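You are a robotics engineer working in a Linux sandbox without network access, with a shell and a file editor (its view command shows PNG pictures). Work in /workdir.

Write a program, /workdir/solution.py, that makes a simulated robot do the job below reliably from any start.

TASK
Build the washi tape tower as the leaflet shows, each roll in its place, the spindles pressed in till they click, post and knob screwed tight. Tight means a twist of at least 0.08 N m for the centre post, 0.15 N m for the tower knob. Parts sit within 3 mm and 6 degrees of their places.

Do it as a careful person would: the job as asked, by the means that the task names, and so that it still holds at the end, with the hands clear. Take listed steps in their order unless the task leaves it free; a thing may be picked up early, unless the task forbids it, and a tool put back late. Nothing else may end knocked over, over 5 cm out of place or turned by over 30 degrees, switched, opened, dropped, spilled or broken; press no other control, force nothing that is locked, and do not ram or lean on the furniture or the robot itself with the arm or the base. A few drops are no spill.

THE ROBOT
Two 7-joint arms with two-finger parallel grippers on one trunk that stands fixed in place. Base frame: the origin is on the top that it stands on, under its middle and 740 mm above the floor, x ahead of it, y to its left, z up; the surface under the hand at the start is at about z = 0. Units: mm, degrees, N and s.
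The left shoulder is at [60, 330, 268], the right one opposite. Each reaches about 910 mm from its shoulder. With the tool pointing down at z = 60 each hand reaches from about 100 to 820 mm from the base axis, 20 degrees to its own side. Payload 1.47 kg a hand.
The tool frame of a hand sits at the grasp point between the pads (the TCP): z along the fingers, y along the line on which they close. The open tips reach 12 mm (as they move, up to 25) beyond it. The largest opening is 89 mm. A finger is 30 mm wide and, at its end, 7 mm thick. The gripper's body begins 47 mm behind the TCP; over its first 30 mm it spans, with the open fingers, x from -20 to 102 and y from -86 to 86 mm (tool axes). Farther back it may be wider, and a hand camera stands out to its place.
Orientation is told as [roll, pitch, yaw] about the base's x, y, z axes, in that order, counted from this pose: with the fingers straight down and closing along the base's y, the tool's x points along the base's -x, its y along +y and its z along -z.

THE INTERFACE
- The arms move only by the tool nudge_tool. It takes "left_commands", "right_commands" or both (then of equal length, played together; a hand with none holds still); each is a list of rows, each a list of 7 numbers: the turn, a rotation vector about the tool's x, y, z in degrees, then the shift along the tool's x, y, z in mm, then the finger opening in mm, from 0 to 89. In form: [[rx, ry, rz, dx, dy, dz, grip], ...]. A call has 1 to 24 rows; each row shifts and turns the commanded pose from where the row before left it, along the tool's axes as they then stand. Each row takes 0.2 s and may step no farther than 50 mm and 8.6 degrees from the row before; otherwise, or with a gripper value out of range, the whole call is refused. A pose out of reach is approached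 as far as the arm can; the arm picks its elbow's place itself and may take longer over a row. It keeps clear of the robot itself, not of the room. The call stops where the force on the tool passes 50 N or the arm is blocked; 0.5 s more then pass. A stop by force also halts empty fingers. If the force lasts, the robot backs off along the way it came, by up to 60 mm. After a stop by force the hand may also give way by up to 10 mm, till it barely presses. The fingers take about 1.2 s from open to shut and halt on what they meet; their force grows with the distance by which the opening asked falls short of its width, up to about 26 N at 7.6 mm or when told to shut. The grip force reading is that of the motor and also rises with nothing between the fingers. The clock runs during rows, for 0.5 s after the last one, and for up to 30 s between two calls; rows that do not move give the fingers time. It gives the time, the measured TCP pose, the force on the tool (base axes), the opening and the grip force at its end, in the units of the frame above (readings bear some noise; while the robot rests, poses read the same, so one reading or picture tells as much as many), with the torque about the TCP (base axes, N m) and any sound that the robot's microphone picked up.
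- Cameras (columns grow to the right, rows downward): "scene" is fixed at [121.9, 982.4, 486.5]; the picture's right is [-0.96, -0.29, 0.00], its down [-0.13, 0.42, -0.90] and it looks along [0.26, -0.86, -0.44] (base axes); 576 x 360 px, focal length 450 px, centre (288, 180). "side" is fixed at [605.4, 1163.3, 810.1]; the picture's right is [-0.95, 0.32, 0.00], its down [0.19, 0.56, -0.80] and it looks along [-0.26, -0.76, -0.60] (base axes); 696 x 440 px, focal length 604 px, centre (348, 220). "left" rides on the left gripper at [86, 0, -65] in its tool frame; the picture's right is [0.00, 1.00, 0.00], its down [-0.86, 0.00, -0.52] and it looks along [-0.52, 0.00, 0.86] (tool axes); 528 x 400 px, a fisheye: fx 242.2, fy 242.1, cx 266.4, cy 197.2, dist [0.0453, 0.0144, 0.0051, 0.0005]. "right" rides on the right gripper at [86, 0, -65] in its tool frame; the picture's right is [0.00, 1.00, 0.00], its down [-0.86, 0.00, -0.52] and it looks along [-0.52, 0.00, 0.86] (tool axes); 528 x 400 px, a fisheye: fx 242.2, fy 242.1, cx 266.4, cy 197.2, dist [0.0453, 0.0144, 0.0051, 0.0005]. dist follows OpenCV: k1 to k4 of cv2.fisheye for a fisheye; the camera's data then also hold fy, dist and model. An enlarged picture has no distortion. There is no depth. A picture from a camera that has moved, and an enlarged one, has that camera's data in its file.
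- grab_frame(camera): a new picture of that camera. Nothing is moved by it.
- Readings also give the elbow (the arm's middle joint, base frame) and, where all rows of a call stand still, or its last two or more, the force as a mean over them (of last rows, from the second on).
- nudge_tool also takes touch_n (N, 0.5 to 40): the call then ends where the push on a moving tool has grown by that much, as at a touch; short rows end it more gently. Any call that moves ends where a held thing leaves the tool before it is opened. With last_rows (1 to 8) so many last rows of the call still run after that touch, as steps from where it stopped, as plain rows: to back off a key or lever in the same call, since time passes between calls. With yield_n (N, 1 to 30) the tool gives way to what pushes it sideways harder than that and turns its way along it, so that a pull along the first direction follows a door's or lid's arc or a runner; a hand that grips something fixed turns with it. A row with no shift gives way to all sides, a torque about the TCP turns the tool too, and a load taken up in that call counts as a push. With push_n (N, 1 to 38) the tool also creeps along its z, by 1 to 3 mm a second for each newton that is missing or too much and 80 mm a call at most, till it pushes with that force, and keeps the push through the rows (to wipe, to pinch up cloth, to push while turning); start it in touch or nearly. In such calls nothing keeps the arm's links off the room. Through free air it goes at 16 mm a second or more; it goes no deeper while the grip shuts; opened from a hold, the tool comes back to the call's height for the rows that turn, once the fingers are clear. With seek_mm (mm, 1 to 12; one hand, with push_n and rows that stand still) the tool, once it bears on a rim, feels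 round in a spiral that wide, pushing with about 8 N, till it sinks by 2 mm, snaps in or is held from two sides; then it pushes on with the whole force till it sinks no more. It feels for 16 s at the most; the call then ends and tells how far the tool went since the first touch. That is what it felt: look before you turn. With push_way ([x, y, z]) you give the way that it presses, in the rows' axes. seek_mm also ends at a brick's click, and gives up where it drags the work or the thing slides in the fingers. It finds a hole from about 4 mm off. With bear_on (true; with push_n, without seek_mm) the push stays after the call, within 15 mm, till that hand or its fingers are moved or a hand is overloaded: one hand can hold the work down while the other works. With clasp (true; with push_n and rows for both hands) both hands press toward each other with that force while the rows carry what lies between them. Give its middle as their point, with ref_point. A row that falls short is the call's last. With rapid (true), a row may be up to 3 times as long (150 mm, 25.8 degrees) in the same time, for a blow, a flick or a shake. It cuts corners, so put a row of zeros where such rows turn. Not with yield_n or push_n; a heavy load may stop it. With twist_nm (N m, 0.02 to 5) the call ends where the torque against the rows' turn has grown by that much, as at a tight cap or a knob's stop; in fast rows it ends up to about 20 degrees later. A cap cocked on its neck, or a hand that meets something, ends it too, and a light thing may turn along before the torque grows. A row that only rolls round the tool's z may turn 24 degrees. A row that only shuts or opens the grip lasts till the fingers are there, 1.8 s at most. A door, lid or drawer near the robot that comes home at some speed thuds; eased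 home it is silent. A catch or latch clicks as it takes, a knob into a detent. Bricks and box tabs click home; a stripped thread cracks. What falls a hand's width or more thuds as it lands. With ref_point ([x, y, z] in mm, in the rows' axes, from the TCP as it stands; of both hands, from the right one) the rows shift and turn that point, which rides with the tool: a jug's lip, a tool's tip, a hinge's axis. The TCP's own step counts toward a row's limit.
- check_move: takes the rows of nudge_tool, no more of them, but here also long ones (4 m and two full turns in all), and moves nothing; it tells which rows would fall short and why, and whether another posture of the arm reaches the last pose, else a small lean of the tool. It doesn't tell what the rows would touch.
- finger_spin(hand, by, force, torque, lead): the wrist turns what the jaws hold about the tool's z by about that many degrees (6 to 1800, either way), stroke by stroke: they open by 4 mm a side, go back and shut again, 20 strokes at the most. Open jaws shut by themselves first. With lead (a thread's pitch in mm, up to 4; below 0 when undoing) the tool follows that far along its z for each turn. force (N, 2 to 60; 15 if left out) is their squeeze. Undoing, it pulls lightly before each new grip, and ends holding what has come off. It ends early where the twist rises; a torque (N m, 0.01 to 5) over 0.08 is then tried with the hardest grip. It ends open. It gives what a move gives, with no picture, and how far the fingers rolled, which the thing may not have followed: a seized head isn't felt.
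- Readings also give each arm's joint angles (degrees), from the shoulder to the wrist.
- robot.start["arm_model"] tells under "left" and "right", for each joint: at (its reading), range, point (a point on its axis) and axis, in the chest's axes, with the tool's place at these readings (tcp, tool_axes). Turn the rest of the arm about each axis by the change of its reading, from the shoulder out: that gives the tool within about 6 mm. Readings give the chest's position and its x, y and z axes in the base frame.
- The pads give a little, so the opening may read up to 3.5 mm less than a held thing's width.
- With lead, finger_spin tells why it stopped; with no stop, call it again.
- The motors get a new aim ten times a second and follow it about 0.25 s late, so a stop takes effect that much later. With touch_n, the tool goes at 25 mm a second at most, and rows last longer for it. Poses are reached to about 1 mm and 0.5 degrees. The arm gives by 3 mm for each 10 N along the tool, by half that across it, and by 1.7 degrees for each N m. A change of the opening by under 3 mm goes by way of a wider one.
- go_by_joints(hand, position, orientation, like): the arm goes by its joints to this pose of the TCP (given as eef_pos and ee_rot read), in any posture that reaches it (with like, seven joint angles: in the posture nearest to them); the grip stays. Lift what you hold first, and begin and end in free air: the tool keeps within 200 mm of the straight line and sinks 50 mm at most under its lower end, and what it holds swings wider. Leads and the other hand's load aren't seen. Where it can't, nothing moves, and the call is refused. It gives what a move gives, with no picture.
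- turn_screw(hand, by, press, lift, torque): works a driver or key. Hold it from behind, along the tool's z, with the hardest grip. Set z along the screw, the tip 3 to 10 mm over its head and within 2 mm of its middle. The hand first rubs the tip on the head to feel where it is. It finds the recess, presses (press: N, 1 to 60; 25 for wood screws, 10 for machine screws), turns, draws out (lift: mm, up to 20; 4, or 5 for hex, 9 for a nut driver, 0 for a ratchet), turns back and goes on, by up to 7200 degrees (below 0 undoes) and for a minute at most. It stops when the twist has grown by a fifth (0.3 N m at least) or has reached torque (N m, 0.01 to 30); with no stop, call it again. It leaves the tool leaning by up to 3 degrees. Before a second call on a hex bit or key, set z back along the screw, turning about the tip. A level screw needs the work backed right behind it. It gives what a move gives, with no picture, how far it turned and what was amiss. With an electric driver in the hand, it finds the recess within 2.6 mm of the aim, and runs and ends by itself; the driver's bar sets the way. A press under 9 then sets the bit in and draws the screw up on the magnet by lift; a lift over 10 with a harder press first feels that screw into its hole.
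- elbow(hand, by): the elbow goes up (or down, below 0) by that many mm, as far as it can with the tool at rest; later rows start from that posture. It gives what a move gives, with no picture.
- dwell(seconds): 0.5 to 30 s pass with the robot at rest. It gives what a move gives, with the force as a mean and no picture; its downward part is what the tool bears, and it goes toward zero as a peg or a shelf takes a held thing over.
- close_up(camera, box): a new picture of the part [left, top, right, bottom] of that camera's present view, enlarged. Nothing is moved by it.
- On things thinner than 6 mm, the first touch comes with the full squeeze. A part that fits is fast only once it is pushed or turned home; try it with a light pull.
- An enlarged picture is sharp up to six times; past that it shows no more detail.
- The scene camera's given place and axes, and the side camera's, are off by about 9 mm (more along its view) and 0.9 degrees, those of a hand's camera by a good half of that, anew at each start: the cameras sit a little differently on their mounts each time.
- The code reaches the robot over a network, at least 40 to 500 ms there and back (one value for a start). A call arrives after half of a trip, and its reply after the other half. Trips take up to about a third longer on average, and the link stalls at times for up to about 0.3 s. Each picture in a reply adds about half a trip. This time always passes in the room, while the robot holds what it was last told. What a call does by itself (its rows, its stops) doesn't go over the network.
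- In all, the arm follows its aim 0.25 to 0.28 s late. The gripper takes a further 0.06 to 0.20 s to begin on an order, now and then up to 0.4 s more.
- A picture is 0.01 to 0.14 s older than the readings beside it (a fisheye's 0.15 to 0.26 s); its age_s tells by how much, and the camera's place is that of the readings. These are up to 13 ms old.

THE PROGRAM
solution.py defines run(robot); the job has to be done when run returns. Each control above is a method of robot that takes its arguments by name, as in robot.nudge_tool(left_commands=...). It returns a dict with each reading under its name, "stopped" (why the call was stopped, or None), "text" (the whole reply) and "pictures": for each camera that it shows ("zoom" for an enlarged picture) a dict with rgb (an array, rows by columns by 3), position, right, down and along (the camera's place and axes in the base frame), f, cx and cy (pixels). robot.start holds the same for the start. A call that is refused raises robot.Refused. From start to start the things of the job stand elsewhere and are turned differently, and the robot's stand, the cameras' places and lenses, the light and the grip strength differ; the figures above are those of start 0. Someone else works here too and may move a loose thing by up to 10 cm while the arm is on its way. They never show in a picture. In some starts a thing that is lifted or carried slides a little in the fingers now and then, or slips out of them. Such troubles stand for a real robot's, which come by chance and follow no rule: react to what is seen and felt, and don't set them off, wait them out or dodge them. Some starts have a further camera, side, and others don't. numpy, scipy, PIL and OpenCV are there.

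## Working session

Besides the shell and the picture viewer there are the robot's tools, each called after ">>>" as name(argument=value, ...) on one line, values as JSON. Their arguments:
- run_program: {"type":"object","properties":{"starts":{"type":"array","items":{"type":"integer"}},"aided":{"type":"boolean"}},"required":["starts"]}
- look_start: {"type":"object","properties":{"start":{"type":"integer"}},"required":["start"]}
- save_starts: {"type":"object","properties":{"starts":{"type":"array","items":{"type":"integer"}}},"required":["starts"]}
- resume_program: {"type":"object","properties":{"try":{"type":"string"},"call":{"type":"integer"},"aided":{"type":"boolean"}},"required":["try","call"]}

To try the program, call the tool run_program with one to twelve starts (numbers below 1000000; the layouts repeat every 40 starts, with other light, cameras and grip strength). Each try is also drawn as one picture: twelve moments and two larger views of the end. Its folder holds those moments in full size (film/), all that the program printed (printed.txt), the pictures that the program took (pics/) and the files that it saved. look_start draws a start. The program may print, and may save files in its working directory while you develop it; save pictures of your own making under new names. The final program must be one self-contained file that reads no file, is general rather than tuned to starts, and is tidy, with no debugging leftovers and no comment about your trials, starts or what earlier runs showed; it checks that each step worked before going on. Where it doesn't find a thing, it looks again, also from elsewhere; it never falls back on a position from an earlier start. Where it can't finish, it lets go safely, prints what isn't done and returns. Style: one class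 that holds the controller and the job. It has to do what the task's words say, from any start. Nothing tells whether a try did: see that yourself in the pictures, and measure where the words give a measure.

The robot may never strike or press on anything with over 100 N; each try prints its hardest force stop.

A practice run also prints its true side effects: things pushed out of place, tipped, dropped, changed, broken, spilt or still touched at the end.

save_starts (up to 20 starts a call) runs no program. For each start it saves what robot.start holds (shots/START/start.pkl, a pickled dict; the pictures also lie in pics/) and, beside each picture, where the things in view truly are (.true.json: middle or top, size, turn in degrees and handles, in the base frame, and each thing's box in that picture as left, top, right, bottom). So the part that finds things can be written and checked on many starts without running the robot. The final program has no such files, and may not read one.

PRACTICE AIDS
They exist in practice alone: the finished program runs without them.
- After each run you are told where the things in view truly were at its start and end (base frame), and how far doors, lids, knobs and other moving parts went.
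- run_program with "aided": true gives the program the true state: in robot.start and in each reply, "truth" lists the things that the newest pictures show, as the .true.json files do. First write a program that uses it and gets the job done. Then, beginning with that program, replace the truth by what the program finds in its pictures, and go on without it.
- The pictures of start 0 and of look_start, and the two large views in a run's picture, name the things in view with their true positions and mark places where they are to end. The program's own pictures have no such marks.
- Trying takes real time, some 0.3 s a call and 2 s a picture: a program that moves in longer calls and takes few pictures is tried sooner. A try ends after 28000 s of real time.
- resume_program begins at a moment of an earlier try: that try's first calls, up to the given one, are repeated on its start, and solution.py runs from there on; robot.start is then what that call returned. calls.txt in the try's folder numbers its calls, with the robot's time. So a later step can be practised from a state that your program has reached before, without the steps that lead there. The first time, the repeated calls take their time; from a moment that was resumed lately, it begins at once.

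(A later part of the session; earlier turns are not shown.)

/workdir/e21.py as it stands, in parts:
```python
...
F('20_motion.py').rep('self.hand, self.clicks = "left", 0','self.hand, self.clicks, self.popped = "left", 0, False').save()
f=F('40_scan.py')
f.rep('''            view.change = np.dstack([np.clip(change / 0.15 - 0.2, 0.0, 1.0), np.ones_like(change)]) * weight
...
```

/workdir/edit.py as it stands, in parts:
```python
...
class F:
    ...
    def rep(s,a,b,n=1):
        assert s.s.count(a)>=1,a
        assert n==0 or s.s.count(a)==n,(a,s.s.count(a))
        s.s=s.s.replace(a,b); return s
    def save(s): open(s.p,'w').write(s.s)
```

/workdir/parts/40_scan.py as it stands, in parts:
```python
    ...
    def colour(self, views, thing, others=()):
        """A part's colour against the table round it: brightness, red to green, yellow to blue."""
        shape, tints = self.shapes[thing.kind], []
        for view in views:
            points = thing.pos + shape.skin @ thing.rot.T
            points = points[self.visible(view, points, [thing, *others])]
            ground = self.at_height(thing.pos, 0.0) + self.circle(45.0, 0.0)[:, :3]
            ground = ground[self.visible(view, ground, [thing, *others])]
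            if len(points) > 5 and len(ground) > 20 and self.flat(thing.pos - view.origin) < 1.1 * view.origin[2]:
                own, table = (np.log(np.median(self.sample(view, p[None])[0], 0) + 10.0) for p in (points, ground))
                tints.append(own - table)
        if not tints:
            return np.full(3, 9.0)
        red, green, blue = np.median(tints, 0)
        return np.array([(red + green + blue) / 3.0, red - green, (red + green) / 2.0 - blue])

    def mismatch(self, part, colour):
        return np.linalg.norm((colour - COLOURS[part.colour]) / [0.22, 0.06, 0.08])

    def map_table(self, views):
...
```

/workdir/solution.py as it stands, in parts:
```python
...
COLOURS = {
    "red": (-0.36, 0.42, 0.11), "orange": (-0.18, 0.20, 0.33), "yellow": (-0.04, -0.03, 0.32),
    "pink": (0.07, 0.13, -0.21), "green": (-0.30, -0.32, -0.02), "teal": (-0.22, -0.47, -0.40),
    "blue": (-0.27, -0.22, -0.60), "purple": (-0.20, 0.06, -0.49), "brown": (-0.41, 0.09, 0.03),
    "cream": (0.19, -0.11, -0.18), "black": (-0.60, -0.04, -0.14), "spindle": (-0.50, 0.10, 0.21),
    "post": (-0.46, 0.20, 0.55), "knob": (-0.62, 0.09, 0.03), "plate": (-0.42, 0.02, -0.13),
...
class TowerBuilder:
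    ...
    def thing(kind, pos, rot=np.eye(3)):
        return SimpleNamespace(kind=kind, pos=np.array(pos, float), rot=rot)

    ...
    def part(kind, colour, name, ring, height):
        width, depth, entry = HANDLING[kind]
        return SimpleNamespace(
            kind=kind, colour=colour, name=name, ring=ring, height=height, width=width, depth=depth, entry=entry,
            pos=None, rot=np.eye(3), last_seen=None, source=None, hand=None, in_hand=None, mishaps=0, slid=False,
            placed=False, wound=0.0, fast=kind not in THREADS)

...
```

```bash
cd /workdir && cat parts/50_survey.py parts/60_plan.py
```

```text
    # ------------------------------------------------------------------ finding the parts

    def seat(self, part):
        """Where a part's foot belongs."""
        socket = SOCKETS[self.sockets[part.ring]] if part.ring else np.zeros(3)
        return self.base.pos + self.base.rot @ socket + part.height * UP

    def things(self, but=()):
        """All that stands on the table, with the fitted parts where the base has them."""
        for part in self.parts:
            if part.placed:
                part.pos, part.rot = self.seat(part), self.base.rot
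        return [thing for thing in (self.base, *self.fixtures, *self.parts)
                if thing.pos is not None and not any(thing is other for other in but)]

    def frame(self):
        """The base and the parts that are fixed to it without play."""
        self.things()
        return [self.base] + [part for part in self.parts if part.placed and part.kind in ("post", "spindle")]

    def viewpoint(self, hand, pos, rot):
        """Travels to a pose, or as near to it as is easy for the arm."""
        for shoulder, far in ((self.arms[self.other(hand)].shoulder, 2000.0), (self.arms[hand].shoulder, 640.0)):
            radius = np.clip(self.flat(pos - shoulder), 290.0, far)
            pos = self.at_height(shoulder + radius * self.ray(self.heading(pos - shoulder)), pos[2])
        roll = self.wrist_angles(hand, pos, rot)[1]
        rot = self.turn(UP * (np.clip(roll, -150.0, 150.0) - roll)) @ rot
        if not self.reachable(hand, pos, rot):
            return False
        self.travel(hand, pos, rot)
        return True

    def tell_rings(self, view, base, built):
        """Tells the sockets apart by the colours of their rings. Returns False if these are not plain to see."""
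        tints = []
        for socket in SOCKETS:
            points = base.pos + self.circle(23.6, 15.0, socket)[:, :3] @ base.rot.T
            points = points[self.visible(view, points, built)]
            if len(points) > 5:
                red, green, _ = np.median(self.sample(view, points[None])[0], 0) + 10.0
                tints.append(np.log(red / green))
        if len(tints) < 3 or np.diff(np.sort(tints)).min() < 0.15:
            return False
        self.sockets = dict(zip(("green", "brown", "red"), np.argsort(tints)))
        return True

    def find_base(self, hand):
        """Looks for the base till one picture shows it clearly."""
        middle = self.heading(self.base.rot[:, 0])
        poses = [(self.turn(UP * (middle + angle)), 0.0) for angle in range(-60, 60, 6)]
        stands = [(330, 120, 90), (330, 330, -90), (330, 0, -90), (330, 480, 90),
                  (330, -100, 90), (330, 600, -90), (400, 200, 0), (400, -100, 0)]
        if self.base.pos is not None:
            stands = [(*(self.base.pos - 40.0 * self.ray(heading))[:2], heading) for heading in (-90, 0, 70)] + stands
        for x, y, heading in stands:
            if not self.viewpoint(hand, np.array([x, y, 320.0]), self.tool(heading)):
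                continue
            base = self.candidates([self.grab(hand)], "base", poses, 1, {})[0]
            view = self.zoom(hand, [base], 15.0)
            built = [self.thing(part.kind, base.pos + base.rot @ socket + part.height * UP)
                     for part in self.parts if part.placed
                     for socket in (SOCKETS if part.ring else np.zeros((1, 3)))]
            quality = self.match([view], [base], [4, 4, 0.5 if self.arms[hand].calibrated else 6, 0, 0, 2], built)
            self.log("base", base.pos, base.score, quality)
            if quality > 0.5 and (self.parts[4].placed or self.tell_rings(view, base, built)):
                self.base.pos, self.base.rot = self.at_height(base.pos, 0.0), base.rot
                return
        raise RuntimeError("the base is not to be seen")

    def calibrate(self, hand):
        """Finds the error of a hand camera's mount from views of the base from all round."""
        arm, views, rows, places = self.arms[hand], [], [], []
        azimuth = self.heading(self.base.pos - arm.shoulder)
        for roll, height, lean in ((-135, 220, 0), (-45, 260, -25), (45, 200, 0), (135, 280, 0),
                                   (0, 220, -15), (90, 240, 15), (-90, 240, 0)):
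            pos = self.at_height(self.base.pos + 30.0 * self.ray(azimuth + roll), height)
            if len(views) == 4 or not self.viewpoint(hand, pos, self.tool(azimuth + roll, lean)):
                continue
            view, seen = self.zoom(hand, [self.base], 15.0), self.thing("base", self.base.pos, self.base.rot)
            others = self.things(but=[self.base])
            if max(self.match([view], [seen], [spread, spread, 5, 0, 0, 2], others) for spread in (8, 3)) > 0.5:
                views.append(view)
                rows.append(np.hstack([view.axes, -np.eye(3)[:, :2]]))
                places.append(seen.pos)
                self.base.rot = seen.rot
        if len(views) < 3:
            raise RuntimeError("the base is not where it was seen")
        solution = np.linalg.lstsq(np.vstack(rows), -np.concatenate(places), rcond=None)[0]
        arm.mount[:3] += solution[:3]
        self.base.pos = self.at_height(solution[3:], 0.0)
        spread = [2, 2, 0, 0, 0, 1, 4, 4, 4, 0.6, 0.6, 0.6]
        quality = self.match(views, [self.base], spread, self.things(but=[self.base]), search=False)
        self.log("calibrated", hand, quality, self.base.pos, arm.mount)
        if quality < 0.5:
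            arm.mount[:] = 0.0
            raise RuntimeError("the views of the base do not agree")
        arm.calibrated = True

    def survey_views(self, shift):
        """Pictures of the whole table round the base, from both directions."""
        views = []
        for x, y, heading in ((90, 330, -70), (-70, 130, -110), (90, -60, -70), (-70, -260, -110), (70, -380, -80),
                              (-90, -230, 80), (90, -50, 70), (-90, 130, 90), (90, 300, 70), (-70, 420, 100)):
            pos = np.array([np.clip(self.base.pos[0], 310.0, 390.0) + x, self.base.pos[1] + y + shift, 300.0])
            if self.viewpoint("left", pos, self.tool(heading + 0.2 * shift)):
                views.append(self.grab("left"))
        return views

    def middle(self, thing):
        return thing.pos + thing.rot[:, 2] * max(solid[4] for solid in self.shapes[thing.kind].solids) / 2.0

    def identify(self, views, centre, reach):
        """Gives each part that is lost, or stood within reach of centre, the upright place that fits it best."""
        loose = [part for part in self.parts if not part.placed and not part.hand
                 and (part.pos is None or self.flat(part.pos - centre) < reach)]
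        x, y = MAP_X[None], MAP_Y[:, None]
        allowed = ((self.bare > 0.35) & (np.hypot(x - self.base.pos[0], y - self.base.pos[1]) > 76.0)
                   & (np.hypot(x - centre[0], y - centre[1]) < reach + 30.0))
        levels, offers, others = {}, [], self.things(but=loose)
        for kind in dict.fromkeys(part.kind for part in loose):
            parts = [part for part in loose if part.kind == kind]
            poses = [(self.turn(UP * angle), IN_HOLDER * (kind == "post"))
                     for angle in range(0, 120 if kind == "plate" else 1, 6)]
            for thing in self.candidates(views, kind, poses, len(parts) + 3, levels, allowed):
                near = self.near(views, thing.pos)
                if thing.score < 0.2 or not near:
                    continue
                spread = [1.5, 1.5, 0, 0, 0, 3 * (kind == "plate")]
                merit = thing.score + self.match(near, [thing], spread, others, search=kind == "plate")
                colour = thing.colour = self.colour(near, thing, others)
                for part in parts:
                    stayed = part.pos is not None and self.flat(part.pos - thing.pos) < 8.0
                    offers.append((merit - 0.08 * self.mismatch(part, colour) + 0.05 * stayed, part, thing))
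        for part in loose:
            if part.pos is not None:
                offers.append((0.76, part, SimpleNamespace(kind=part.kind, pos=part.pos, rot=part.rot, colour=np.zeros(3))))
            self.lose(part)
        for merit, part, thing in sorted(offers, key=lambda offer: -offer[0]):
            taken = any(other.pos is not None and not other.placed and self.overlap(thing, other) for other in self.parts)
            if merit > 0.75 and part.pos is None and not taken:
                part.pos, part.rot = thing.pos, thing.rot
                self.log("  found", part.name, part.pos, part.rot[:, 2], merit, thing.colour, self.mismatch(part, thing.colour))

    @staticmethod
    def lose(part):
        if part.pos is not None:
            part.last_seen, part.pos = part.pos, None

    def near(self, views, point):
        return [view for view in views if self.flat(point - view.origin) < 1.1 * view.origin[2]]

    def look_round(self, centre, height, close):
        """Pictures of a place from three sides, enlarged if close."""
        hand, views = self.hand, []
        self.set_grip(hand, OPEN)
        azimuth = self.heading(centre - self.arms[hand].shoulder)
        for roll in sorted((-120.0, 0.0, 120.0), reverse=self.roll(hand) > 0.0):
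            pos = self.at_height(centre + 30.0 * self.ray(azimuth + roll), height)
            if self.viewpoint(hand, *self.keep_back(pos, self.tool(azimuth + roll))):
                views.append(self.zoom(hand, [self.thing("base", centre)]) if close else self.grab(hand))
        return views

    def guesses(self, part, views, centre):
        """The poses near centre in which a part would explain a change, each with whether it leans."""
        guesses, ends_differ = [], part.kind in ("post", "spindle", "knob")
        for tilt, floor, leans in FALLS:
            cover, thing = self.covering(views, part.kind, centre, tilt, floor)
            if cover > 0.3 and (ends_differ or tilt <= 90):
                guesses.append((thing, leans))
                if ends_differ and 45 < tilt < 135:
                    ends = 2.0 * self.middle(thing) - thing.pos, thing.rot @ np.diag([-1.0, 1.0, -1.0])
                    guesses.append((self.thing(part.kind, *ends), leans))
        return guesses

    def examine(self, part, views, centre, upright=None):
        """Fits a part to a change near centre on enlarged pictures. Returns the merit and the pose."""
        others, options = self.things(but=[part]), [(0.0, None)]
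        guesses = self.guesses(part, views, centre) + ([(upright, False)] if upright else [])
        close = self.look_round(self.at_height(centre, 0.0), 200.0, True) if guesses else []
        self.keep("examine", close, [self.thing("base", centre)] + [thing for thing, _ in guesses])
        for thing, leans in guesses if close else ():
            spread = np.array([3.0, 3.0, 2.0 * leans, 4.0 * leans, 4.0 * leans, 4.0])
            self.match(views, [thing], spread, others)
            quality = [self.match(close, [thing], share * spread, others) for share in (1.0, 0.6)][-1]
            change = self.change_at(views, thing.pos + self.shapes[part.kind].skin @ thing.rot.T).mean()
            change = max(change, 0.7 * (thing is upright))
            odd = self.mismatch(part, self.colour(views, thing, others))
            if (thing.pos[2] + self.shapes[part.kind].edges[:, :3] @ thing.rot[2]).min() > -2.0:
                options.append((quality + 0.2 * change - 0.02 * np.clip(odd - 2.0, 0.0, 7.0) - 0.04 * leans, thing, quality, change, odd, leans))
        options.sort(key=lambda option: -option[0])
        for merit, thing, *rest in options[:-1][:4]: self.log("  fallen?", part.name, merit, self.middle(thing), thing.rot[:, 2], rest)
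        return options[0][:2]

    def find_again(self, part, views, centre, reach):
        """Finds the parts round centre anew, and a lost one, however it lies, where something has changed."""
        self.identify(views, centre, reach)
        self.mark_changes(views, self.things(but=[part]))
        grid = np.dstack([*np.meshgrid(MAP_X, MAP_Y), np.full(self.bare.shape, 15.0)])
        changes = cv2.GaussianBlur(self.change_at(views, grid), (0, 0), 6.0) * (self.bare > 0.3)
        changes *= MAP_X < self.leaflet + 20.0
        places = [] if part.pos is None else [(part.pos, self.thing(part.kind, part.pos, part.rot))]
        while len(places) < 3:
            for place, _ in places:
                changes *= self.flat(grid - place) > 44.0
            if changes.max() < 0.25:
                break
            places.append((grid[np.unravel_index(changes.argmax(), changes.shape)], None))
            self.log("  change", places[-1][0], changes.max())
        least = 0.42
        for place, upright in places:
            merit, thing = self.examine(part, self.near(views, place) or views, place, upright)
            if merit > least:
                least, part.pos, part.rot = merit, thing.pos, thing.rot
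            if least > 0.52:
                break

    def overlap(self, first, second):
        widths = [70.0 if thing.kind == "plate" else HANDLING[thing.kind][0] for thing in (first, second)]
        return self.flat(self.middle(first) - self.middle(second)) < 0.45 * sum(widths)

    def survey(self, lost=None):
        """Finds the base and all loose parts, or a lost one; looks again from elsewhere for what it misses."""
        self.set_grip("left", OPEN)
        self.find_base("left")
        if not self.arms["left"].calibrated:
            self.calibrate("left")
        views = []
        for shift in (0.0, 90.0, -90.0):
            views += self.survey_views(shift)
            self.keep("survey", views)
            if lost:
                self.find_again(lost, views, self.base.pos, 1000.0)
            else:
                self.map_table(views)
                self.identify(views, self.base.pos, 1000.0)
            if all(part.pos is not None for part in ([lost] if lost else self.parts)):
                break
        if not self.first_look:
            self.first_look = views, [self.thing(thing.kind, thing.pos, thing.rot) for thing in self.things()]
            if self.parts[0].pos is not None:
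                self.fixtures.append(self.thing("holder", self.at_height(self.parts[0].pos, 0.0)))

    def seek(self, part):
        """Looks for a lost part round the place where it was, on its seat, and all over the table."""
        views, centre = [], part.last_seen
        if centre is not None and self.arms[self.hand].calibrated:
            views = self.look_round(centre, 250.0, False)
        if views:
            if self.flat(centre - self.base.pos) < 150.0:
                height = self.height_over_seat(part, 0.44, 1)
                part.placed = height is not None
            self.keep("seek", views)
            if not part.placed:
                self.find_again(part, views, centre, 150.0)
        if part.pos is None and not part.placed:
            self.survey(part)
        if part.pos is None and not part.placed:
            part.placed = self.height_over_seat(part, 0.40) is not None
        if part.pos is None and not part.placed:
            raise LookupError(f"the {part.name} is not to be seen anywhere")
    # ------------------------------------------------------------------ choosing a grasp

    def hand_points(self, gap):
        """Points on the surface of the hand, in the tool frame."""
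        clouds = []
        for box in self.hand_boxes(gap):
            spans = [np.linspace(low, high, int((high - low) / 10.0) + 2) for low, high in zip(box[:3], box[3:])]
            grid = np.stack(np.meshgrid(*spans), -1).reshape(-1, 3)
            clouds.append(grid[((grid == box[:3]) | (grid == box[3:])).any(1)])
        return np.vstack(clouds)

    def clearance(self, points, things):
        """The least room between points and the table, leaflets, wall and things."""
        x, y, z = points.T
        room = min((np.interp(y, MAP_Y, self.boards) + 0.55 * z - x).min() - 4.0, self.leaflet + 185.0 - x.max())
        for thing in things:
            if self.flat(thing.pos - points[0]) > 280.0:
                continue
            for cx, cy, radius, bottom, top in self.shapes[thing.kind].solids:
                upright = thing.rot[2, 2] > 0.9
                for along in [top] if upright else np.linspace(bottom, top, 5):
                    centre = thing.pos + thing.rot @ [cx, cy, along] + (0.0 if upright else radius) * UP
                    room = min(room, np.maximum(self.flat(points - centre) - radius, 4.0 * (z - centre[2])).min())
        return room

    def hands_over(self, point, nearest=208.0):
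        """The hands whose wrist can stand over a point."""
        radii = {hand: self.flat(point - arm.shoulder) for hand, arm in self.arms.items()}
        return [hand for hand in radii if nearest < radii[hand] < 700.0 and radii[self.other(hand)] > 260.0]

    def merit(self, hand, pos, rot, cloud, things):
        """How good a pose is for the hand; below zero it is tight, by so much."""
        wrist, points = pos - WRIST * rot[:, 2], pos + cloud @ rot.T
        radius, roll = self.flat(wrist - self.arms[hand].shoulder), abs(self.wrist_angles(hand, pos, rot)[1])
        if hand not in self.hands_over(wrist) or roll > 160.0:
            return -np.inf
        room = min(self.clearance(points, things), 25.0, 3.0 * points[cloud[:, 2] < -30.0, 2].min() - 15.0) - 3.0
        return min(room, room * (1.0 - roll / 700.0 - max(240.0 - radius, radius - 675.0, 0.0) / 60.0))

    def in_hand(self, part, pos, rot):
        """How a part lies in a hand; a round one counts as turned so that its y is the tool's."""
        held = rot.T @ part.rot
        if part.kind not in ("plate", "base"):
            held = held @ self.turn(UP * self.heading([held[1, 1], -held[1, 0]]))
        return rot.T @ (part.pos - pos), held

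    def grip_pose(self, part, rot, out):
        """Where the TCP stands to grip a part with these tool axes, out from the usual point on its axis."""
        axis, tip = part.rot[:, 2], self.tips(part.width)
        slope = rot[:, 0] @ axis
        touch = np.clip(-16.0 * slope, -8.0, 8.0)
        point = part.pos + axis * (part.depth + (15.5 - abs(touch)) * abs(slope))
        pos = point - rot @ [touch, 0.0, tip]
        if rot[:, 2] @ axis > -0.65:
            point = self.middle(part)
            pos = point - (tip - 8.0) * rot[:, 2]
        floor = max(point[2] - part.width / 2.0, 0.0) if axis[2] < 0.5 else 0.0
        lowest = pos[2] + tip * rot[2, 2] - 15.5 * abs(rot[2, 0])
        return pos + part.rot @ out + max(floor + 2.0 - lowest, 0.0) * UP

    def grips(self, part, lean):
        """The tool axes and offsets with which a part can be gripped at this lean."""
        if part.kind == "plate":
            return [(self.tool(self.heading(part.rot @ socket) + about, lean), 0.6 * socket)
                    for socket in SOCKETS for about in (0.0, 180.0)]
        if abs(part.rot[2, 2]) > 0.995:
            return [(self.tool(heading, lean), np.zeros(3)) for heading in range(0, 360, 15)]
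        slides = (0.0, -14.0, 14.0, -28.0) if part.kind in ("post", "spindle") and abs(lean) < 40.0 else (0.0,)
        return [(self.tool(self.heading(part.rot[:, 2]) + about, lean), slide * UP)
                for about in (180.0, 0.0) for slide in slides]

    @staticmethod
    def upright(part):
        return part.rot[2, 2] > 0.995

    def seats(self, part):
        """The poses, alike for its shape, in which a part is brought to its seat."""
        return [self.thing(part.kind, self.seat(part) + 3.0 * UP, self.base.rot @ self.turn(UP * angle))
                for angle in range(0, 360, 120 if part.kind == "plate" else 15)]

    def stands(self, part):
        """Upright poses of a part on free spots of the table."""
        return [self.thing(part.kind, spot, self.turn(UP * angle))
                for spot in self.free_spots() for angle in range(0, 360, 30)]

    def beds(self, part):
        """Lying poses of a part on free spots, from which a leaning hand can stand it up."""
        beds, cloud, things = [], self.hand_points(part.width + 20.0), self.things(but=[part])
        for spot in self.free_spots():
            for angle in self.heading(spot - self.arms["left"].shoulder) + np.array([-130, -100, -70, 70, 100, 130]):
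                bed = SimpleNamespace(**vars(part))
                bed.pos, bed.rot = spot + part.width / 2.0 * UP, self.turn(UP * angle) @ LYING
                bed.pos = bed.pos + self.at_height(spot - self.middle(bed), 0.0)
                rot, out = self.grips(bed, -55.0)[0]
                pos = self.grip_pose(bed, rot, out)
                if self.merit("left", pos, rot, cloud, things) > 6.0 and self.reachable("left", pos, rot):
                    beds += [bed, self.thing(part.kind, bed.pos, bed.rot @ self.turn(180.0 * UP))]
        return beds

    def placing(self, hand, part, in_hand, rests, least=-6.0):
        """The best of some poses for a part that lies like this in a hand, with the tool's axes."""
        cloud, things, options = self.hand_points(part.width + 10.0), self.things(but=[part]), []
        for rest in rests:
            rot = rest.rot @ in_hand[1].T
            pos = rest.pos - rot @ in_hand[0]
            if rot[2, 2] > -0.5:
                continue
            beside = [thing for thing in things if thing is self.base or self.flat(thing.pos - rest.pos) > 5.0]
            in_sight = self.in_sight(pos + rot @ CAMERA_AT, (rest.pos + 12.0 * UP)[None], beside)[0]
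            merit = self.merit(hand, pos, rot, cloud, beside)
            options.append((merit if in_sight else min(merit, merit / 2.0), rest, pos, rot))
        for merit, rest, pos, rot in sorted(options, key=lambda option: -option[0])[:4]:
            if merit > least and self.reachable(hand, pos, rot):
                return rest, rot
        return None

    def plan(self, part, rests, leans, tight=False):
        """Chooses a hand, a grip and an opening with which a part can be taken to one of some poses."""
        things, opening = self.things(but=[part]), part.width + (10.0 if tight else 20.0)
        cloud = self.hand_points(opening)
        hands = sorted(self.arms, reverse=part.mishaps % 3 == 2)
        for least, lean, hand in product((-5.0,) if tight else (9.0, 0.0), leans, hands):
            picks = [(self.grip_pose(part, rot, out), rot, out) for rot, out in self.grips(part, lean)]
            picks = [(self.merit(hand, *pick[:2], cloud, things), *pick) for pick in picks]
            for merit, pos, rot, out in sorted(picks, key=lambda pick: -pick[0])[:6]:
                if (merit > least and self.reachable(hand, pos, rot)
                        and self.placing(hand, part, self.in_hand(part, pos, rot), rests, least / 3.0)):
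                    self.log("plan", part.name, hand, "lean", lean, "heading", self.heading(rot[:, 0]), merit, out, tight)
                    return hand, rot, out, opening
        return None

    def free_spots(self):
        """Places on the bare table, far from all things, from where a part is easily taken."""
        x, y = np.meshgrid(MAP_X[::10], MAP_Y[::10])
        spots = np.dstack([x, y, 0.0 * x])[(self.bare[::10, ::10] > 0.8) & (x < self.leaflet - 60.0)]
        radii = np.array([self.flat(spots - arm.shoulder) for arm in self.arms.values()])
        spots = spots[(radii.min(0) > 260.0) & (radii[0] < 640.0) & (spots[:, 0] > 150.0)
                      & (self.flat(spots - self.base.pos) < 330.0)]
        room = np.min([self.flat(spots - self.middle(thing)) - (75.0 if thing.kind in ("base", "plate", "column") else 35.0)
                       for thing in self.things()], 0)
        chosen = []
        for spot in spots[np.argsort(-room)][:max(int((room > 45.0).sum()), 1)]:
            if all(self.flat(spot - other) > 90.0 for other in chosen):
                chosen.append(spot)
        return chosen[:4]
```

```bash
cd /workdir && awk '$1>=340 && $1<=400' runs/027_start13/log.txt | cut -c1-200; cat exp9.py; cat mk.py; cat lg.sh
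```

```text
340 DONE spindle in the brown ring
344 plan knob right lean 0.000 heading -0.000 21.926 [0.00 0.00 0.00] False
354   joints [-33.50 -35.60 62.30 131.60 33.30 70.30 104.10]
354     truth tape spindle [300.00 158.00 41.00] -42.000 0
358   joints [-12.10 -34.60 52.90 138.40 14.20 45.20 34.70]
363   joints [3.00 -7.00 40.60 127.80 5.60 57.40 -46.80]
368   joints [13.90 -19.30 27.10 125.70 9.30 71.70 -140.30]
368 calibrated right 0.730 [366.12 -54.58 0.00] [-2.50 6.42 -10.56 -0.46 -0.67 -0.15]
376   joints [-30.40 -21.90 26.30 142.80 11.50 57.80 -12.10]
377 pick knob [412.95 -344.19 -0.01] [-0.72 0.32 -0.01] q 0.579
385 gripped 27.700 27.700 [-0.11 -0.00 35.30]
386 TROUBLE knob it is not in the fingers [412.80 -344.00 55.20] 12.800 0
397   joints [-8.70 -26.90 9.40 138.60 4.60 67.90 -120.00]
class Experiment(TowerBuilder):
    dropping = None

    def call(self, control, **options):
        reply = super().call(control, **options)
        for t in reply.get("truth", []) if control in ("grab_frame", "close_up") else []:
            old = self.known.get((t["name"], tuple(t["centre"])))
            if old is None and self.first_look and t["centre"][2] < 60:
                self.log("    truth", t["name"], t["centre"], t["yaw"], t["tilt"])
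            self.known[t["name"], tuple(t["centre"])] = 1
        return reply

    def travel(self, hand, pos, rot, height=190.0):
        part, self.dropping = self.dropping, None
        if part is None or part.hand is None:
            self.dropping = part
            return super().travel(hand, pos, rot, height)
        poses = self.way_to(hand, pos, rot, height)
        k = int(self.random.integers(1, len(poses) - 1))
        self.follow(hand, poses[:k], rest=0)
        self.arms[hand].grip = part.width + 14.0
        self.follow(hand, poses[k:k + 2], rest=1)
        self.log("DROP", part.name, self.pose(hand)[0], k, len(poses))
        self.set_grip(hand, 0.0)
        raise RuntimeError("let go for practice")

    def persist(self, step, part):
        for part.mishaps in range(4):
            try:
                if part.mishaps:
                    self.recover(part)
                return step(part)
            except (RuntimeError, self.robot.Refused) as mishap:
                print(f"{part.name}: {mishap}")
                self.log("TROUBLE", part.name, mishap, self.pose(self.hand)[0], self.gap(self.hand), self.loose_spindles())
                if self.state["time"] > 1250:
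                    break
        raise LookupError(f"the step with the {part.name} keeps failing")

    def aside(self, part):
        if not part.hand:
            self.take(part)
        if self.dropping:
            self.carry(part, self.seats(part), part.entry + 28.0 - part.height)
        self.put_down(part, self.stands(part))

    def survey_views(self, shift):
        if shift and self.first_look:
            raise LookupError("not in one survey")
        return super().survey_views(shift)

    def build(self):
        self.known = {}
        self.random = np.random.default_rng(int(abs(self.robot.start["left_eef_pos"][1]) * 10) + 1)
        self.persist(self.prepare, self.base)
        for index in (1, 16, 0, 15, 4, 2):
            part = self.dropping = self.parts[index]
            if self.state["time"] > 1000:
                break
            try:
                self.persist(self.aside, part)
                self.log("DONE", part.name)
            except LookupError as reason:
                print(reason)
                self.log("FAILED", part.name, reason)
                self.leave()
                part.hand = None
        self.dropping = None
        self.leave()


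def run(robot):
    Experiment(robot).build()
"""mk.py [exp.py]: builds solution.py (with debugging), optionally with an experiment appended"""
import sys,glob
src=''.join(open(f).read() for f in sorted(glob.glob('/workdir/parts/*.py')))
for e in sys.argv[1:]: src+='\n\n'+open(e).read()
open('/workdir/solution.py','w').write(src)
compile(src,'solution.py','exec'); print(len(src))
grep -E "DROP|DONE|FAILED|TROUBLE|truth|fallen\?|plan|pick|put down|change" $1/log.txt | sed -E 's/spindle in the [a-z]+ ring/spindle/' | cut -c1-140 | awk '!/fallen\?/ || c[$1]++<2' | grep -v "let go"
```

```bash
cd /workdir && cat > e40.py <<'EOF'
from edit import F
F('40_scan.py').rep('''        """A part's colour against the table round it: brightness, red to green, yellow to blue."""''',
'''        """A part's colour against the table round it (brightness, red to green, yellow to blue), or None."""''').rep(
'''            return np.full(3, 9.0)
''','''            return None
''').rep('''    def mismatch(self, part, colour):
        return np.linalg.norm((colour - COLOURS[part.colour]) / [0.22, 0.06, 0.08])
''','''    @staticmethod
    def mismatch(part, colour, unseen):
        """How far a colour is from a part's own; unseen is taken where there is no colour."""
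        return unseen if colour is None else np.linalg.norm((colour - COLOURS[part.colour]) / [0.22, 0.06, 0.08])
''').save()
F('50_survey.py').rep('self.mismatch(part, colour) + 0.05','self.mismatch(part, colour, np.inf) + 0.05').rep(
'self.mismatch(part, thing.colour))','self.mismatch(part, thing.colour, 99))').rep(
'odd = self.mismatch(part, self.colour(views, thing, others))','odd = self.mismatch(part, self.colour(views, thing, others), 3.0)').save()
EOF
cat edit.py; PYTHONPATH=. python3 e40.py && python3 mk.py && grep -n "mismatch" solution.py | cut -c1-170
```

```text
import re
class F:
    def __init__(s,name): s.p='/workdir/parts/'+name; s.s=open(s.p).read()
    def sub(s,name,new):
        m=re.search(r'    (@staticmethod\n    )?def '+name+r'\(.*?(?=\n    def |\n    @|\n    # ---|\Z)',s.s,re.S)
        assert m,name
        s.s=s.s[:m.start()]+(new.strip('\n')+'\n' if new.strip() else '')+s.s[m.end()+(0 if new.strip() else 1):]; return s
    def rep(s,a,b,n=1):
        assert s.s.count(a)>=1,a
        assert n==0 or s.s.count(a)==n,(a,s.s.count(a))
        s.s=s.s.replace(a,b); return s
    def save(s): open(s.p,'w').write(s.s)
94972
700:    def mismatch(part, colour, unseen):
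910:                    offers.append((merit - 0.08 * self.mismatch(part, colour, np.inf) + 0.05 * stayed, part, thing))
919:                self.log("  found", part.name, part.pos, part.rot[:, 2], merit, thing.colour, self.mismatch(part, thing.colour, 99))
964:            odd = self.mismatch(part, self.colour(views, thing, others), 3.0)
```

>>> run_program(starts=[20,21,22,23,25,26,27,14])

```text
start 20: the program ran to its end; ended at 1571 s after 887 calls; force stops 0; side effects: none; picture: runs/028_start20/film.png
truly, at the start (base frame, mm): tape tower base middle [374.0, 104.0, 13.0], turned -90.0 degrees; three-armed plate middle [191.0, -174.0, 5.0], turned 42.0 degrees; maple washi roll middle [310.0, 343.0, 8.0], turned -53.0 degrees; striped washi roll middle [252.0, 262.0, 8.0], turned -98.0 degrees; daisy washi roll middle [251.0, 146.0, 8.0], turned -154.0 degrees; spotted washi roll middle [333.0, 446.0, 8.0], turned -53.0 degrees; fern washi roll middle [362.0, 226.0, 8.0], turned 155.0 degrees; striped washi roll middle [244.0, 74.0, 8.0], turned 31.0 degrees; starry washi roll middle [543.0, 369.0, 8.0], turned 174.0 degrees; spotted washi roll middle [164.0, 69.0, 8.0], turned -130.0 degrees; maple washi roll middle [382.0, 343.0, 15.0], turned 111.0 degrees; fern washi roll middle [138.0, 238.0, 8.0], turned -26.0 degrees; starry washi roll middle [472.0, 322.0, 8.0], turned 79.0 degrees; centre post middle [464.0, -53.0, 46.0], turned -107.0 degrees; tape spindle middle [486.0, 45.0, 41.0], turned -31.0 degrees; tape spindle middle [547.0, -219.0, 41.0], turned -40.0 degrees
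truly, at the end (base frame, mm): tape tower base middle [362.0, 102.0, 13.0], turned -115.0 degrees; three-armed plate middle [362.0, 110.0, 86.0], turned 5.0 degrees; maple washi roll middle [356.0, 147.0, 23.0], turned -121.0 degrees; striped washi roll middle [358.0, 148.0, 38.0], turned 13.0 degrees; daisy washi roll middle [359.0, 147.0, 53.0], turned -43.0 degrees; spotted washi roll middle [359.0, 147.0, 68.0], turned -122.0 degrees; fern washi roll middle [324.0, 76.0, 23.0], turned -67.0 degrees; striped washi roll middle [324.0, 75.0, 38.0], turned 21.0 degrees; starry washi roll middle [324.0, 76.0, 53.0], turned -44.0 degrees; spotted washi roll middle [325.0, 76.0, 68.0], turned 163.0 degrees; maple washi roll middle [404.0, 83.0, 30.0], turned 86.0 degrees; fern washi roll middle [404.0, 82.0, 53.0], turned -6.0 degrees; starry washi roll middle [404.0, 82.0, 68.0], turned 24.0 degrees; centre post middle [362.0, 102.0, 57.0], turned -110.0 degrees; tape spindle middle [404.0, 83.0, 48.0], turned -25.0 degrees; tape spindle middle [324.0, 76.0, 48.0], turned -35.0 degrees
pink roll: it is not where it was seen
knob: the base is not where it was seen
The tower is built.

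start 21: the program ran to its end; ended at 1434 s after 861 calls; force stops 0; side effects: none; picture: runs/028_start21/film.png
truly, at the start (base frame, mm): tape tower base middle [335.0, 22.0, 13.0], turned 21.0 degrees; three-armed plate middle [280.0, -170.0, 5.0], turned -90.0 degrees; maple washi roll middle [46.0, 179.0, 8.0], turned 153.0 degrees; striped washi roll middle [165.0, 113.0, 8.0], turned 142.0 degrees; daisy washi roll middle [194.0, 341.0, 8.0], turned -135.0 degrees; spotted washi roll middle [474.0, 157.0, 8.0], turned 18.0 degrees; fern washi roll middle [460.0, 231.0, 8.0], turned 55.0 degrees; striped washi roll middle [248.0, 175.0, 8.0], turned -176.0 degrees; starry washi roll middle [357.0, 295.0, 8.0], turned 170.0 degrees; spotted washi roll middle [476.0, 398.0, 8.0], turned -95.0 degrees; maple washi roll middle [255.0, 261.0, 15.0], turned -91.0 degrees; fern washi roll middle [192.0, 256.0, 8.0], turned -165.0 degrees; starry washi roll middle [566.0, 278.0, 8.0], turned 16.0 degrees; centre post middle [408.0, -150.0, 46.0], turned -81.0 degrees; tape spindle middle [487.0, -104.0, 41.0], turned 44.0 degrees; tape spindle middle [195.0, -60.0, 41.0], turned 173.0 degrees
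truly, at the end (base frame, mm): tape tower base middle [341.0, 16.0, 13.0], turned 10.0 degrees; three-armed plate middle [280.0, -170.0, 5.0], turned -90.0 degrees; maple washi roll middle [306.0, -14.0, 23.0], turned 87.0 degrees; striped washi roll middle [306.0, -14.0, 38.0], turned 77.0 degrees; daisy washi roll middle [131.0, 381.0, 8.0], turned -134.0 degrees; spotted washi roll middle [474.0, 157.0, 8.0], turned 18.0 degrees; fern washi roll middle [384.0, 0.0, 23.0], turned 83.0 degrees; striped washi roll middle [384.0, -1.0, 38.0], turned -180.0 degrees; starry washi roll middle [385.0, -1.0, 53.0], turned 150.0 degrees; spotted washi roll middle [476.0, 398.0, 8.0], turned -95.0 degrees; maple washi roll middle [333.0, 61.0, 30.0], turned 25.0 degrees; fern washi roll middle [333.0, 60.0, 53.0], turned 175.0 degrees; starry washi roll middle [333.0, 61.0, 68.0], turned -124.0 degrees; centre post middle [341.0, 16.0, 57.0], turned -80.0 degrees; tape spindle middle [306.0, -14.0, 48.0], turned -50.0 degrees; tape spindle middle [333.0, 61.0, 48.0], turned -178.0 degrees
yellow roll: it is not in the fingers
yellow roll: the left arm does not reach [134. 385.  87.]
yellow roll: the left arm does not reach [134. 385.  87.]
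yellow roll: the left arm does not reach [134. 385.  87.]
yellow roll: the left arm does not reach [134. 385.  87.]
yellow roll: the left arm does not reach [134. 385.  87.]
yellow roll: the left arm does not reach [222. 570. 250.]
yellow roll: the left arm does not reach [134. 385.  87.]
yellow roll: the left arm does not reach [134. 384.  87.]
Stopped: the step with the yellow roll keeps failing. Not done: yellow roll, purple roll, pink roll, plate, knob.

start 22: the program ran to its end; ended at 1406 s after 852 calls; force stops 0; side effects: none; picture: runs/028_start22/film.png
truly, at the start (base frame, mm): tape tower base middle [409.0, 13.0, 13.0], turned -85.0 degrees; three-armed plate middle [346.0, -302.0, 5.0], turned 55.0 degrees; maple washi roll middle [275.0, 295.0, 8.0], turned -169.0 degrees; striped washi roll middle [195.0, -10.0, 8.0], turned 9.0 degrees; daisy washi roll middle [560.0, 276.0, 8.0], turned -45.0 degrees; spotted washi roll middle [167.0, 94.0, 8.0], turned -60.0 degrees; fern washi roll middle [421.0, 251.0, 8.0], turned -80.0 degrees; striped washi roll middle [290.0, 105.0, 8.0], turned -85.0 degrees; starry washi roll middle [280.0, 380.0, 8.0], turned -131.0 degrees; spotted washi roll middle [435.0, 171.0, 8.0], turned 117.0 degrees; maple washi roll middle [321.0, 172.0, 15.0], turned -20.0 degrees; fern washi roll middle [206.0, 262.0, 8.0], turned -4.0 degrees; starry washi roll middle [447.0, 341.0, 8.0], turned -172.0 degrees; centre post middle [456.0, -156.0, 46.0], turned -84.0 degrees; tape spindle middle [377.0, -104.0, 41.0], turned 157.0 degrees; tape spindle middle [275.0, -121.0, 41.0], turned -143.0 degrees
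truly, at the end (base frame, mm): tape tower base middle [420.0, 16.0, 13.0], turned -90.0 degrees; three-armed plate middle [417.0, 23.0, 86.0], turned 30.0 degrees; maple washi roll middle [397.0, 56.0, 23.0], turned 119.0 degrees; striped washi roll middle [398.0, 55.0, 38.0], turned 39.0 degrees; daisy washi roll middle [399.0, 56.0, 53.0], turned -165.0 degrees; spotted washi roll middle [398.0, 55.0, 68.0], turned -45.0 degrees; fern washi roll middle [398.0, -24.0, 23.0], turned -155.0 degrees; striped washi roll middle [399.0, -24.0, 38.0], turned -145.0 degrees; starry washi roll middle [398.0, -24.0, 53.0], turned 95.0 degrees; spotted washi roll middle [399.0, -24.0, 68.0], turned 27.0 degrees; maple washi roll middle [466.0, 16.0, 30.0], turned 71.0 degrees; fern washi roll middle [466.0, 17.0, 53.0], turned -139.0 degrees; starry washi roll middle [467.0, 16.0, 68.0], turned 173.0 degrees; centre post middle [420.0, 16.0, 57.0], turned -77.0 degrees; tape spindle middle [398.0, -24.0, 48.0], turned 98.0 degrees; tape spindle middle [466.0, 16.0, 48.0], turned -83.0 degrees
The tower is built.

start 23: the program ran to its end; ended at 1739 s after 1043 calls; force stops 0; side effects: none; picture: runs/028_start23/film.png
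truly, at the start (base frame, mm): tape tower base middle [390.0, -39.0, 13.0], turned -93.0 degrees; three-armed plate middle [273.0, -327.0, 5.0], turned -155.0 degrees; maple washi roll middle [218.0, 28.0, 8.0], turned 80.0 degrees; striped washi roll middle [191.0, -179.0, 8.0], turned 82.0 degrees; daisy washi roll middle [311.0, 302.0, 8.0], turned 154.0 degrees; spotted washi roll middle [488.0, 119.0, 8.0], turned -80.0 degrees; fern washi roll middle [77.0, 135.0, 8.0], turned 170.0 degrees; striped washi roll middle [361.0, 211.0, 8.0], turned 27.0 degrees; starry washi roll middle [170.0, 167.0, 8.0], turned -65.0 degrees; spotted washi roll middle [461.0, 328.0, 8.0], turned 60.0 degrees; maple washi roll middle [475.0, 207.0, 15.0], turned 20.0 degrees; fern washi roll middle [254.0, 107.0, 8.0], turned 29.0 degrees; starry washi roll middle [378.0, 115.0, 8.0], turned 84.0 degrees; centre post middle [452.0, -235.0, 46.0], turned -98.0 degrees; tape spindle middle [285.0, -195.0, 41.0], turned 17.0 degrees; tape spindle middle [550.0, -314.0, 41.0], turned 17.0 degrees
truly, at the end (base frame, mm): tape tower base middle [397.0, -34.0, 13.0], turned -123.0 degrees; three-armed plate middle [389.0, -38.0, 86.0], turned 117.0 degrees; maple washi roll middle [398.0, 12.0, 23.0], turned 57.0 degrees; striped washi roll middle [399.0, 10.0, 38.0], turned 138.0 degrees; daisy washi roll middle [400.0, 11.0, 53.0], turned 62.0 degrees; spotted washi roll middle [400.0, 12.0, 68.0], turned -7.0 degrees; fern washi roll middle [357.0, -55.0, 23.0], turned 46.0 degrees; striped washi roll middle [356.0, -55.0, 38.0], turned -110.0 degrees; starry washi roll middle [356.0, -56.0, 53.0], turned 177.0 degrees; spotted washi roll middle [357.0, -56.0, 68.0], turned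 -108.0 degrees; maple washi roll middle [434.0, -60.0, 30.0], turned 37.0 degrees; fern washi roll middle [435.0, -60.0, 53.0], turned 42.0 degrees; starry washi roll middle [435.0, -59.0, 68.0], turned 66.0 degrees; centre post middle [397.0, -34.0, 57.0], turned -110.0 degrees; tape spindle middle [435.0, -59.0, 48.0], turned 45.0 degrees; tape spindle middle [356.0, -55.0, 48.0], turned 26.0 degrees
blue roll: the left arm was stopped: stopped in row 16 (left hand): the held thing left the tool; the commanded pose is now the measured one
knob: the base is not where it was seen
The tower is built.

start 25: the program ran to its end; ended at 5830 s after 2450 calls; force stops 0; side effects: none; picture: runs/028_start25/film.png
truly, at the start (base frame, mm): tape tower base middle [387.0, 82.0, 13.0], turned -87.0 degrees; three-armed plate middle [193.0, -176.0, 5.0], turned 90.0 degrees; maple washi roll middle [451.0, 273.0, 8.0], turned 101.0 degrees; striped washi roll middle [210.0, -12.0, 8.0], turned -139.0 degrees; daisy washi roll middle [315.0, 296.0, 8.0], turned 94.0 degrees; spotted washi roll middle [466.0, 206.0, 8.0], turned -84.0 degrees; fern washi roll middle [309.0, 223.0, 8.0], turned -78.0 degrees; striped washi roll middle [210.0, 176.0, 8.0], turned 102.0 degrees; starry washi roll middle [462.0, 360.0, 8.0], turned -93.0 degrees; spotted washi roll middle [127.0, 58.0, 8.0], turned -30.0 degrees; maple washi roll middle [220.0, 362.0, 15.0], turned 75.0 degrees; fern washi roll middle [254.0, 104.0, 8.0], turned -127.0 degrees; starry washi roll middle [100.0, 155.0, 8.0], turned -120.0 degrees; centre post middle [403.0, -129.0, 46.0], turned -107.0 degrees; tape spindle middle [459.0, -287.0, 41.0], turned 76.0 degrees; tape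 spindle middle [325.0, -250.0, 41.0], turned -67.0 degrees
truly, at the end (base frame, mm): tape tower base middle [396.0, 78.0, 13.0], turned -92.0 degrees; three-armed plate middle [193.0, -176.0, 5.0], turned 90.0 degrees; maple washi roll middle [451.0, 273.0, 8.0], turned 101.0 degrees; striped washi roll middle [210.0, -12.0, 8.0], turned -139.0 degrees; daisy washi roll middle [315.0, 296.0, 8.0], turned 94.0 degrees; spotted washi roll middle [466.0, 206.0, 8.0], turned -84.0 degrees; fern washi roll middle [309.0, 223.0, 8.0], turned -78.0 degrees; striped washi roll middle [210.0, 176.0, 8.0], turned 102.0 degrees; starry washi roll middle [462.0, 360.0, 8.0], turned -93.0 degrees; spotted washi roll middle [127.0, 58.0, 8.0], turned -30.0 degrees; maple washi roll middle [220.0, 362.0, 15.0], turned 75.0 degrees; fern washi roll middle [254.0, 104.0, 8.0], turned -127.0 degrees; starry washi roll middle [100.0, 155.0, 8.0], turned -120.0 degrees; centre post middle [396.0, 78.0, 57.0], turned -88.0 degrees; tape spindle middle [459.0, -287.0, 41.0], turned 76.0 degrees; tape spindle middle [438.0, 65.0, 50.0], turned -9.0 degrees
spindle in the brown ring: the left arm does not reach [441.  76. 113.]
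spindle in the brown ring: the base is not where it was seen
spindle in the brown ring: the base is not where it was seen
spindle in the brown ring: the base is not where it was seen
spindle in the brown ring: the base is not where it was seen
spindle in the brown ring: the base is not where it was seen
spindle in the brown ring: the base is not where it was seen
spindle in the brown ring: the base is not where it was seen
spindle in the brown ring: the base is not where it was seen
Stopped: the step with the spindle in the brown ring keeps failing. Not done: spindle in the brown ring, spindle in the green ring, spindle in the red ring, brown roll, green roll, red roll, cream roll, teal roll, orange roll, black roll, blue roll, yellow roll, purple roll, pink roll, plate, knob.

start 26: the program ran to its end; ended at 1457 s after 976 calls; force stops 0; side effects: none; picture: runs/028_start26/film.png
truly, at the start (base frame, mm): tape tower base middle [291.0, 35.0, 13.0], turned 41.0 degrees; three-armed plate middle [250.0, -237.0, 5.0], turned 148.0 degrees; maple washi roll middle [430.0, 243.0, 8.0], turned -5.0 degrees; striped washi roll middle [109.0, 123.0, 8.0], turned 145.0 degrees; daisy washi roll middle [249.0, 377.0, 8.0], turned -135.0 degrees; spotted washi roll middle [458.0, -25.0, 8.0], turned 73.0 degrees; fern washi roll middle [542.0, 250.0, 8.0], turned -65.0 degrees; striped washi roll middle [321.0, 285.0, 8.0], turned -45.0 degrees; starry washi roll middle [208.0, 189.0, 8.0], turned -86.0 degrees; spotted washi roll middle [125.0, 248.0, 8.0], turned -128.0 degrees; maple washi roll middle [440.0, 135.0, 15.0], turned 145.0 degrees; fern washi roll middle [328.0, 206.0, 8.0], turned 174.0 degrees; starry washi roll middle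 [450.0, 364.0, 8.0], turned -123.0 degrees; centre post middle [463.0, -136.0, 46.0], turned -100.0 degrees; tape spindle middle [432.0, 64.0, 41.0], turned -93.0 degrees; tape spindle middle [286.0, -117.0, 41.0], turned 83.0 degrees
truly, at the end (base frame, mm): tape tower base middle [296.0, 34.0, 13.0], turned 31.0 degrees; three-armed plate middle [293.0, 26.0, 86.0], turned 151.0 degrees; maple washi roll middle [275.0, -7.0, 23.0], turned -107.0 degrees; striped washi roll middle [275.0, -7.0, 38.0], turned 117.0 degrees; daisy washi roll middle [275.0, -6.0, 53.0], turned 92.0 degrees; spotted washi roll middle [276.0, -6.0, 68.0], turned -1.0 degrees; fern washi roll middle [342.0, 36.0, 23.0], turned -47.0 degrees; striped washi roll middle [342.0, 36.0, 38.0], turned -28.0 degrees; starry washi roll middle [342.0, 36.0, 53.0], turned -54.0 degrees; spotted washi roll middle [342.0, 35.0, 68.0], turned -81.0 degrees; maple washi roll middle [274.0, 74.0, 30.0], turned 101.0 degrees; fern washi roll middle [273.0, 73.0, 53.0], turned 161.0 degrees; starry washi roll middle [273.0, 74.0, 68.0], turned 178.0 degrees; centre post middle [296.0, 34.0, 57.0], turned -111.0 degrees; tape spindle middle [342.0, 35.0, 48.0], turned -62.0 degrees; tape spindle middle [272.0, 73.0, 48.0], turned 68.0 degrees
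knob: a spindle has popped out
The tower is built.

start 27: the program ran to its end; ended at 1500 s after 888 calls; force stops 0; side effects: none; picture: runs/028_start27/film.png
truly, at the start (base frame, mm): tape tower base middle [333.0, 21.0, 13.0], turned -86.0 degrees; three-armed plate middle [245.0, -252.0, 5.0], turned -53.0 degrees; maple washi roll middle [273.0, 244.0, 8.0], turned 108.0 degrees; striped washi roll middle [118.0, 91.0, 8.0], turned 142.0 degrees; daisy washi roll middle [210.0, 327.0, 8.0], turned 80.0 degrees; spotted washi roll middle [408.0, 145.0, 8.0], turned -91.0 degrees; fern washi roll middle [491.0, 329.0, 8.0], turned -166.0 degrees; striped washi roll middle [374.0, 224.0, 8.0], turned 94.0 degrees; starry washi roll middle [344.0, 320.0, 8.0], turned 142.0 degrees; spotted washi roll middle [130.0, 164.0, 8.0], turned -64.0 degrees; maple washi roll middle [267.0, -104.0, 15.0], turned -40.0 degrees; fern washi roll middle [156.0, -54.0, 8.0], turned 166.0 degrees; starry washi roll middle [300.0, 147.0, 8.0], turned 17.0 degrees; centre post middle [404.0, -117.0, 46.0], turned -90.0 degrees; tape spindle middle [337.0, -86.0, 41.0], turned -179.0 degrees; tape spindle middle [437.0, -208.0, 41.0], turned 156.0 degrees
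truly, at the end (base frame, mm): tape tower base middle [323.0, 32.0, 13.0], turned -95.0 degrees; three-armed plate middle [332.0, 31.0, 86.0], turned -95.0 degrees; maple washi roll middle [304.0, 74.0, 23.0], turned 73.0 degrees; striped washi roll middle [302.0, 74.0, 38.0], turned -178.0 degrees; daisy washi roll middle [303.0, 74.0, 53.0], turned 30.0 degrees; spotted washi roll middle [304.0, 74.0, 68.0], turned -109.0 degrees; fern washi roll middle [297.0, -5.0, 23.0], turned -7.0 degrees; striped washi roll middle [296.0, -6.0, 38.0], turned -2.0 degrees; starry washi roll middle [297.0, -5.0, 53.0], turned 16.0 degrees; spotted washi roll middle [297.0, -5.0, 68.0], turned -130.0 degrees; maple washi roll middle [367.0, 28.0, 30.0], turned 13.0 degrees; fern washi roll middle [368.0, 27.0, 53.0], turned -138.0 degrees; starry washi roll middle [368.0, 27.0, 68.0], turned -78.0 degrees; centre post middle [323.0, 32.0, 57.0], turned -96.0 degrees; tape spindle middle [296.0, -6.0, 48.0], turned 116.0 degrees; tape spindle middle [304.0, 73.0, 48.0], turned 166.0 degrees
The tower is built.

start 14: the program ran to its end; ended at 1006 s after 504 calls; force stops 0; side effects: none; picture: runs/028_start14/film.png
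truly, at the start (base frame, mm): tape tower base middle [315.0, -52.0, 13.0], turned 78.0 degrees; three-armed plate middle [305.0, -228.0, 5.0], turned -91.0 degrees; maple washi roll middle [323.0, 95.0, 8.0], turned 47.0 degrees; striped washi roll middle [152.0, -213.0, 8.0], turned -80.0 degrees; daisy washi roll middle [266.0, 304.0, 8.0], turned 16.0 degrees; spotted washi roll middle [386.0, 175.0, 8.0], turned 49.0 degrees; fern washi roll middle [104.0, 105.0, 8.0], turned 116.0 degrees; striped washi roll middle [245.0, 190.0, 8.0], turned 158.0 degrees; starry washi roll middle [458.0, 309.0, 8.0], turned -58.0 degrees; spotted washi roll middle [159.0, 214.0, 8.0], turned -174.0 degrees; maple washi roll middle [200.0, 84.0, 15.0], turned 175.0 degrees; fern washi roll middle [162.0, -81.0, 8.0], turned -108.0 degrees; starry washi roll middle [373.0, 303.0, 8.0], turned 23.0 degrees; centre post middle [424.0, -205.0, 46.0], turned -67.0 degrees; tape spindle middle [219.0, -280.0, 41.0], turned 47.0 degrees; tape spindle middle [159.0, -332.0, 41.0], turned 41.0 degrees
truly, at the end (base frame, mm): tape tower base middle [308.0, -54.0, 13.0], turned 72.0 degrees; three-armed plate middle [305.0, -228.0, 5.0], turned -91.0 degrees; maple washi roll middle [323.0, 95.0, 8.0], turned 47.0 degrees; striped washi roll middle [152.0, -213.0, 8.0], turned -80.0 degrees; daisy washi roll middle [266.0, 304.0, 8.0], turned 16.0 degrees; spotted washi roll middle [386.0, 175.0, 8.0], turned 49.0 degrees; fern washi roll middle [104.0, 105.0, 8.0], turned 116.0 degrees; striped washi roll middle [245.0, 190.0, 8.0], turned 158.0 degrees; starry washi roll middle [458.0, 309.0, 8.0], turned -58.0 degrees; spotted washi roll middle [159.0, 214.0, 8.0], turned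 -174.0 degrees; maple washi roll middle [200.0, 84.0, 15.0], turned 175.0 degrees; fern washi roll middle [162.0, -81.0, 8.0], turned -108.0 degrees; starry washi roll middle [373.0, 303.0, 8.0], turned 23.0 degrees; centre post middle [308.0, -54.0, 57.0], turned -68.0 degrees; tape spindle middle [264.0, -39.0, 48.0], turned -167.0 degrees; tape spindle middle [159.0, -332.0, 41.0], turned 41.0 degrees
spindle in the red ring: no hand gets at it
spindle in the red ring: the fingers met something on their way down
spindle in the red ring: the right arm does not reach [ 338. -247.  250.]
spindle in the red ring: the fingers met something on their way down
spindle in the red ring: the right arm does not reach [ 338. -248.  250.]
spindle in the red ring: the fingers met something on their way down
spindle in the red ring: the right arm does not reach [ 335. -422.  250.]
spindle in the red ring: the fingers met something on their way down
spindle in the red ring: the right arm does not reach [ 338. -248.  250.]
Stopped: the step with the spindle in the red ring keeps failing. Not done: spindle in the red ring, brown roll, green roll, red roll, cream roll, teal roll, orange roll, black roll, blue roll, yellow roll, purple roll, pink roll, plate, knob.
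```

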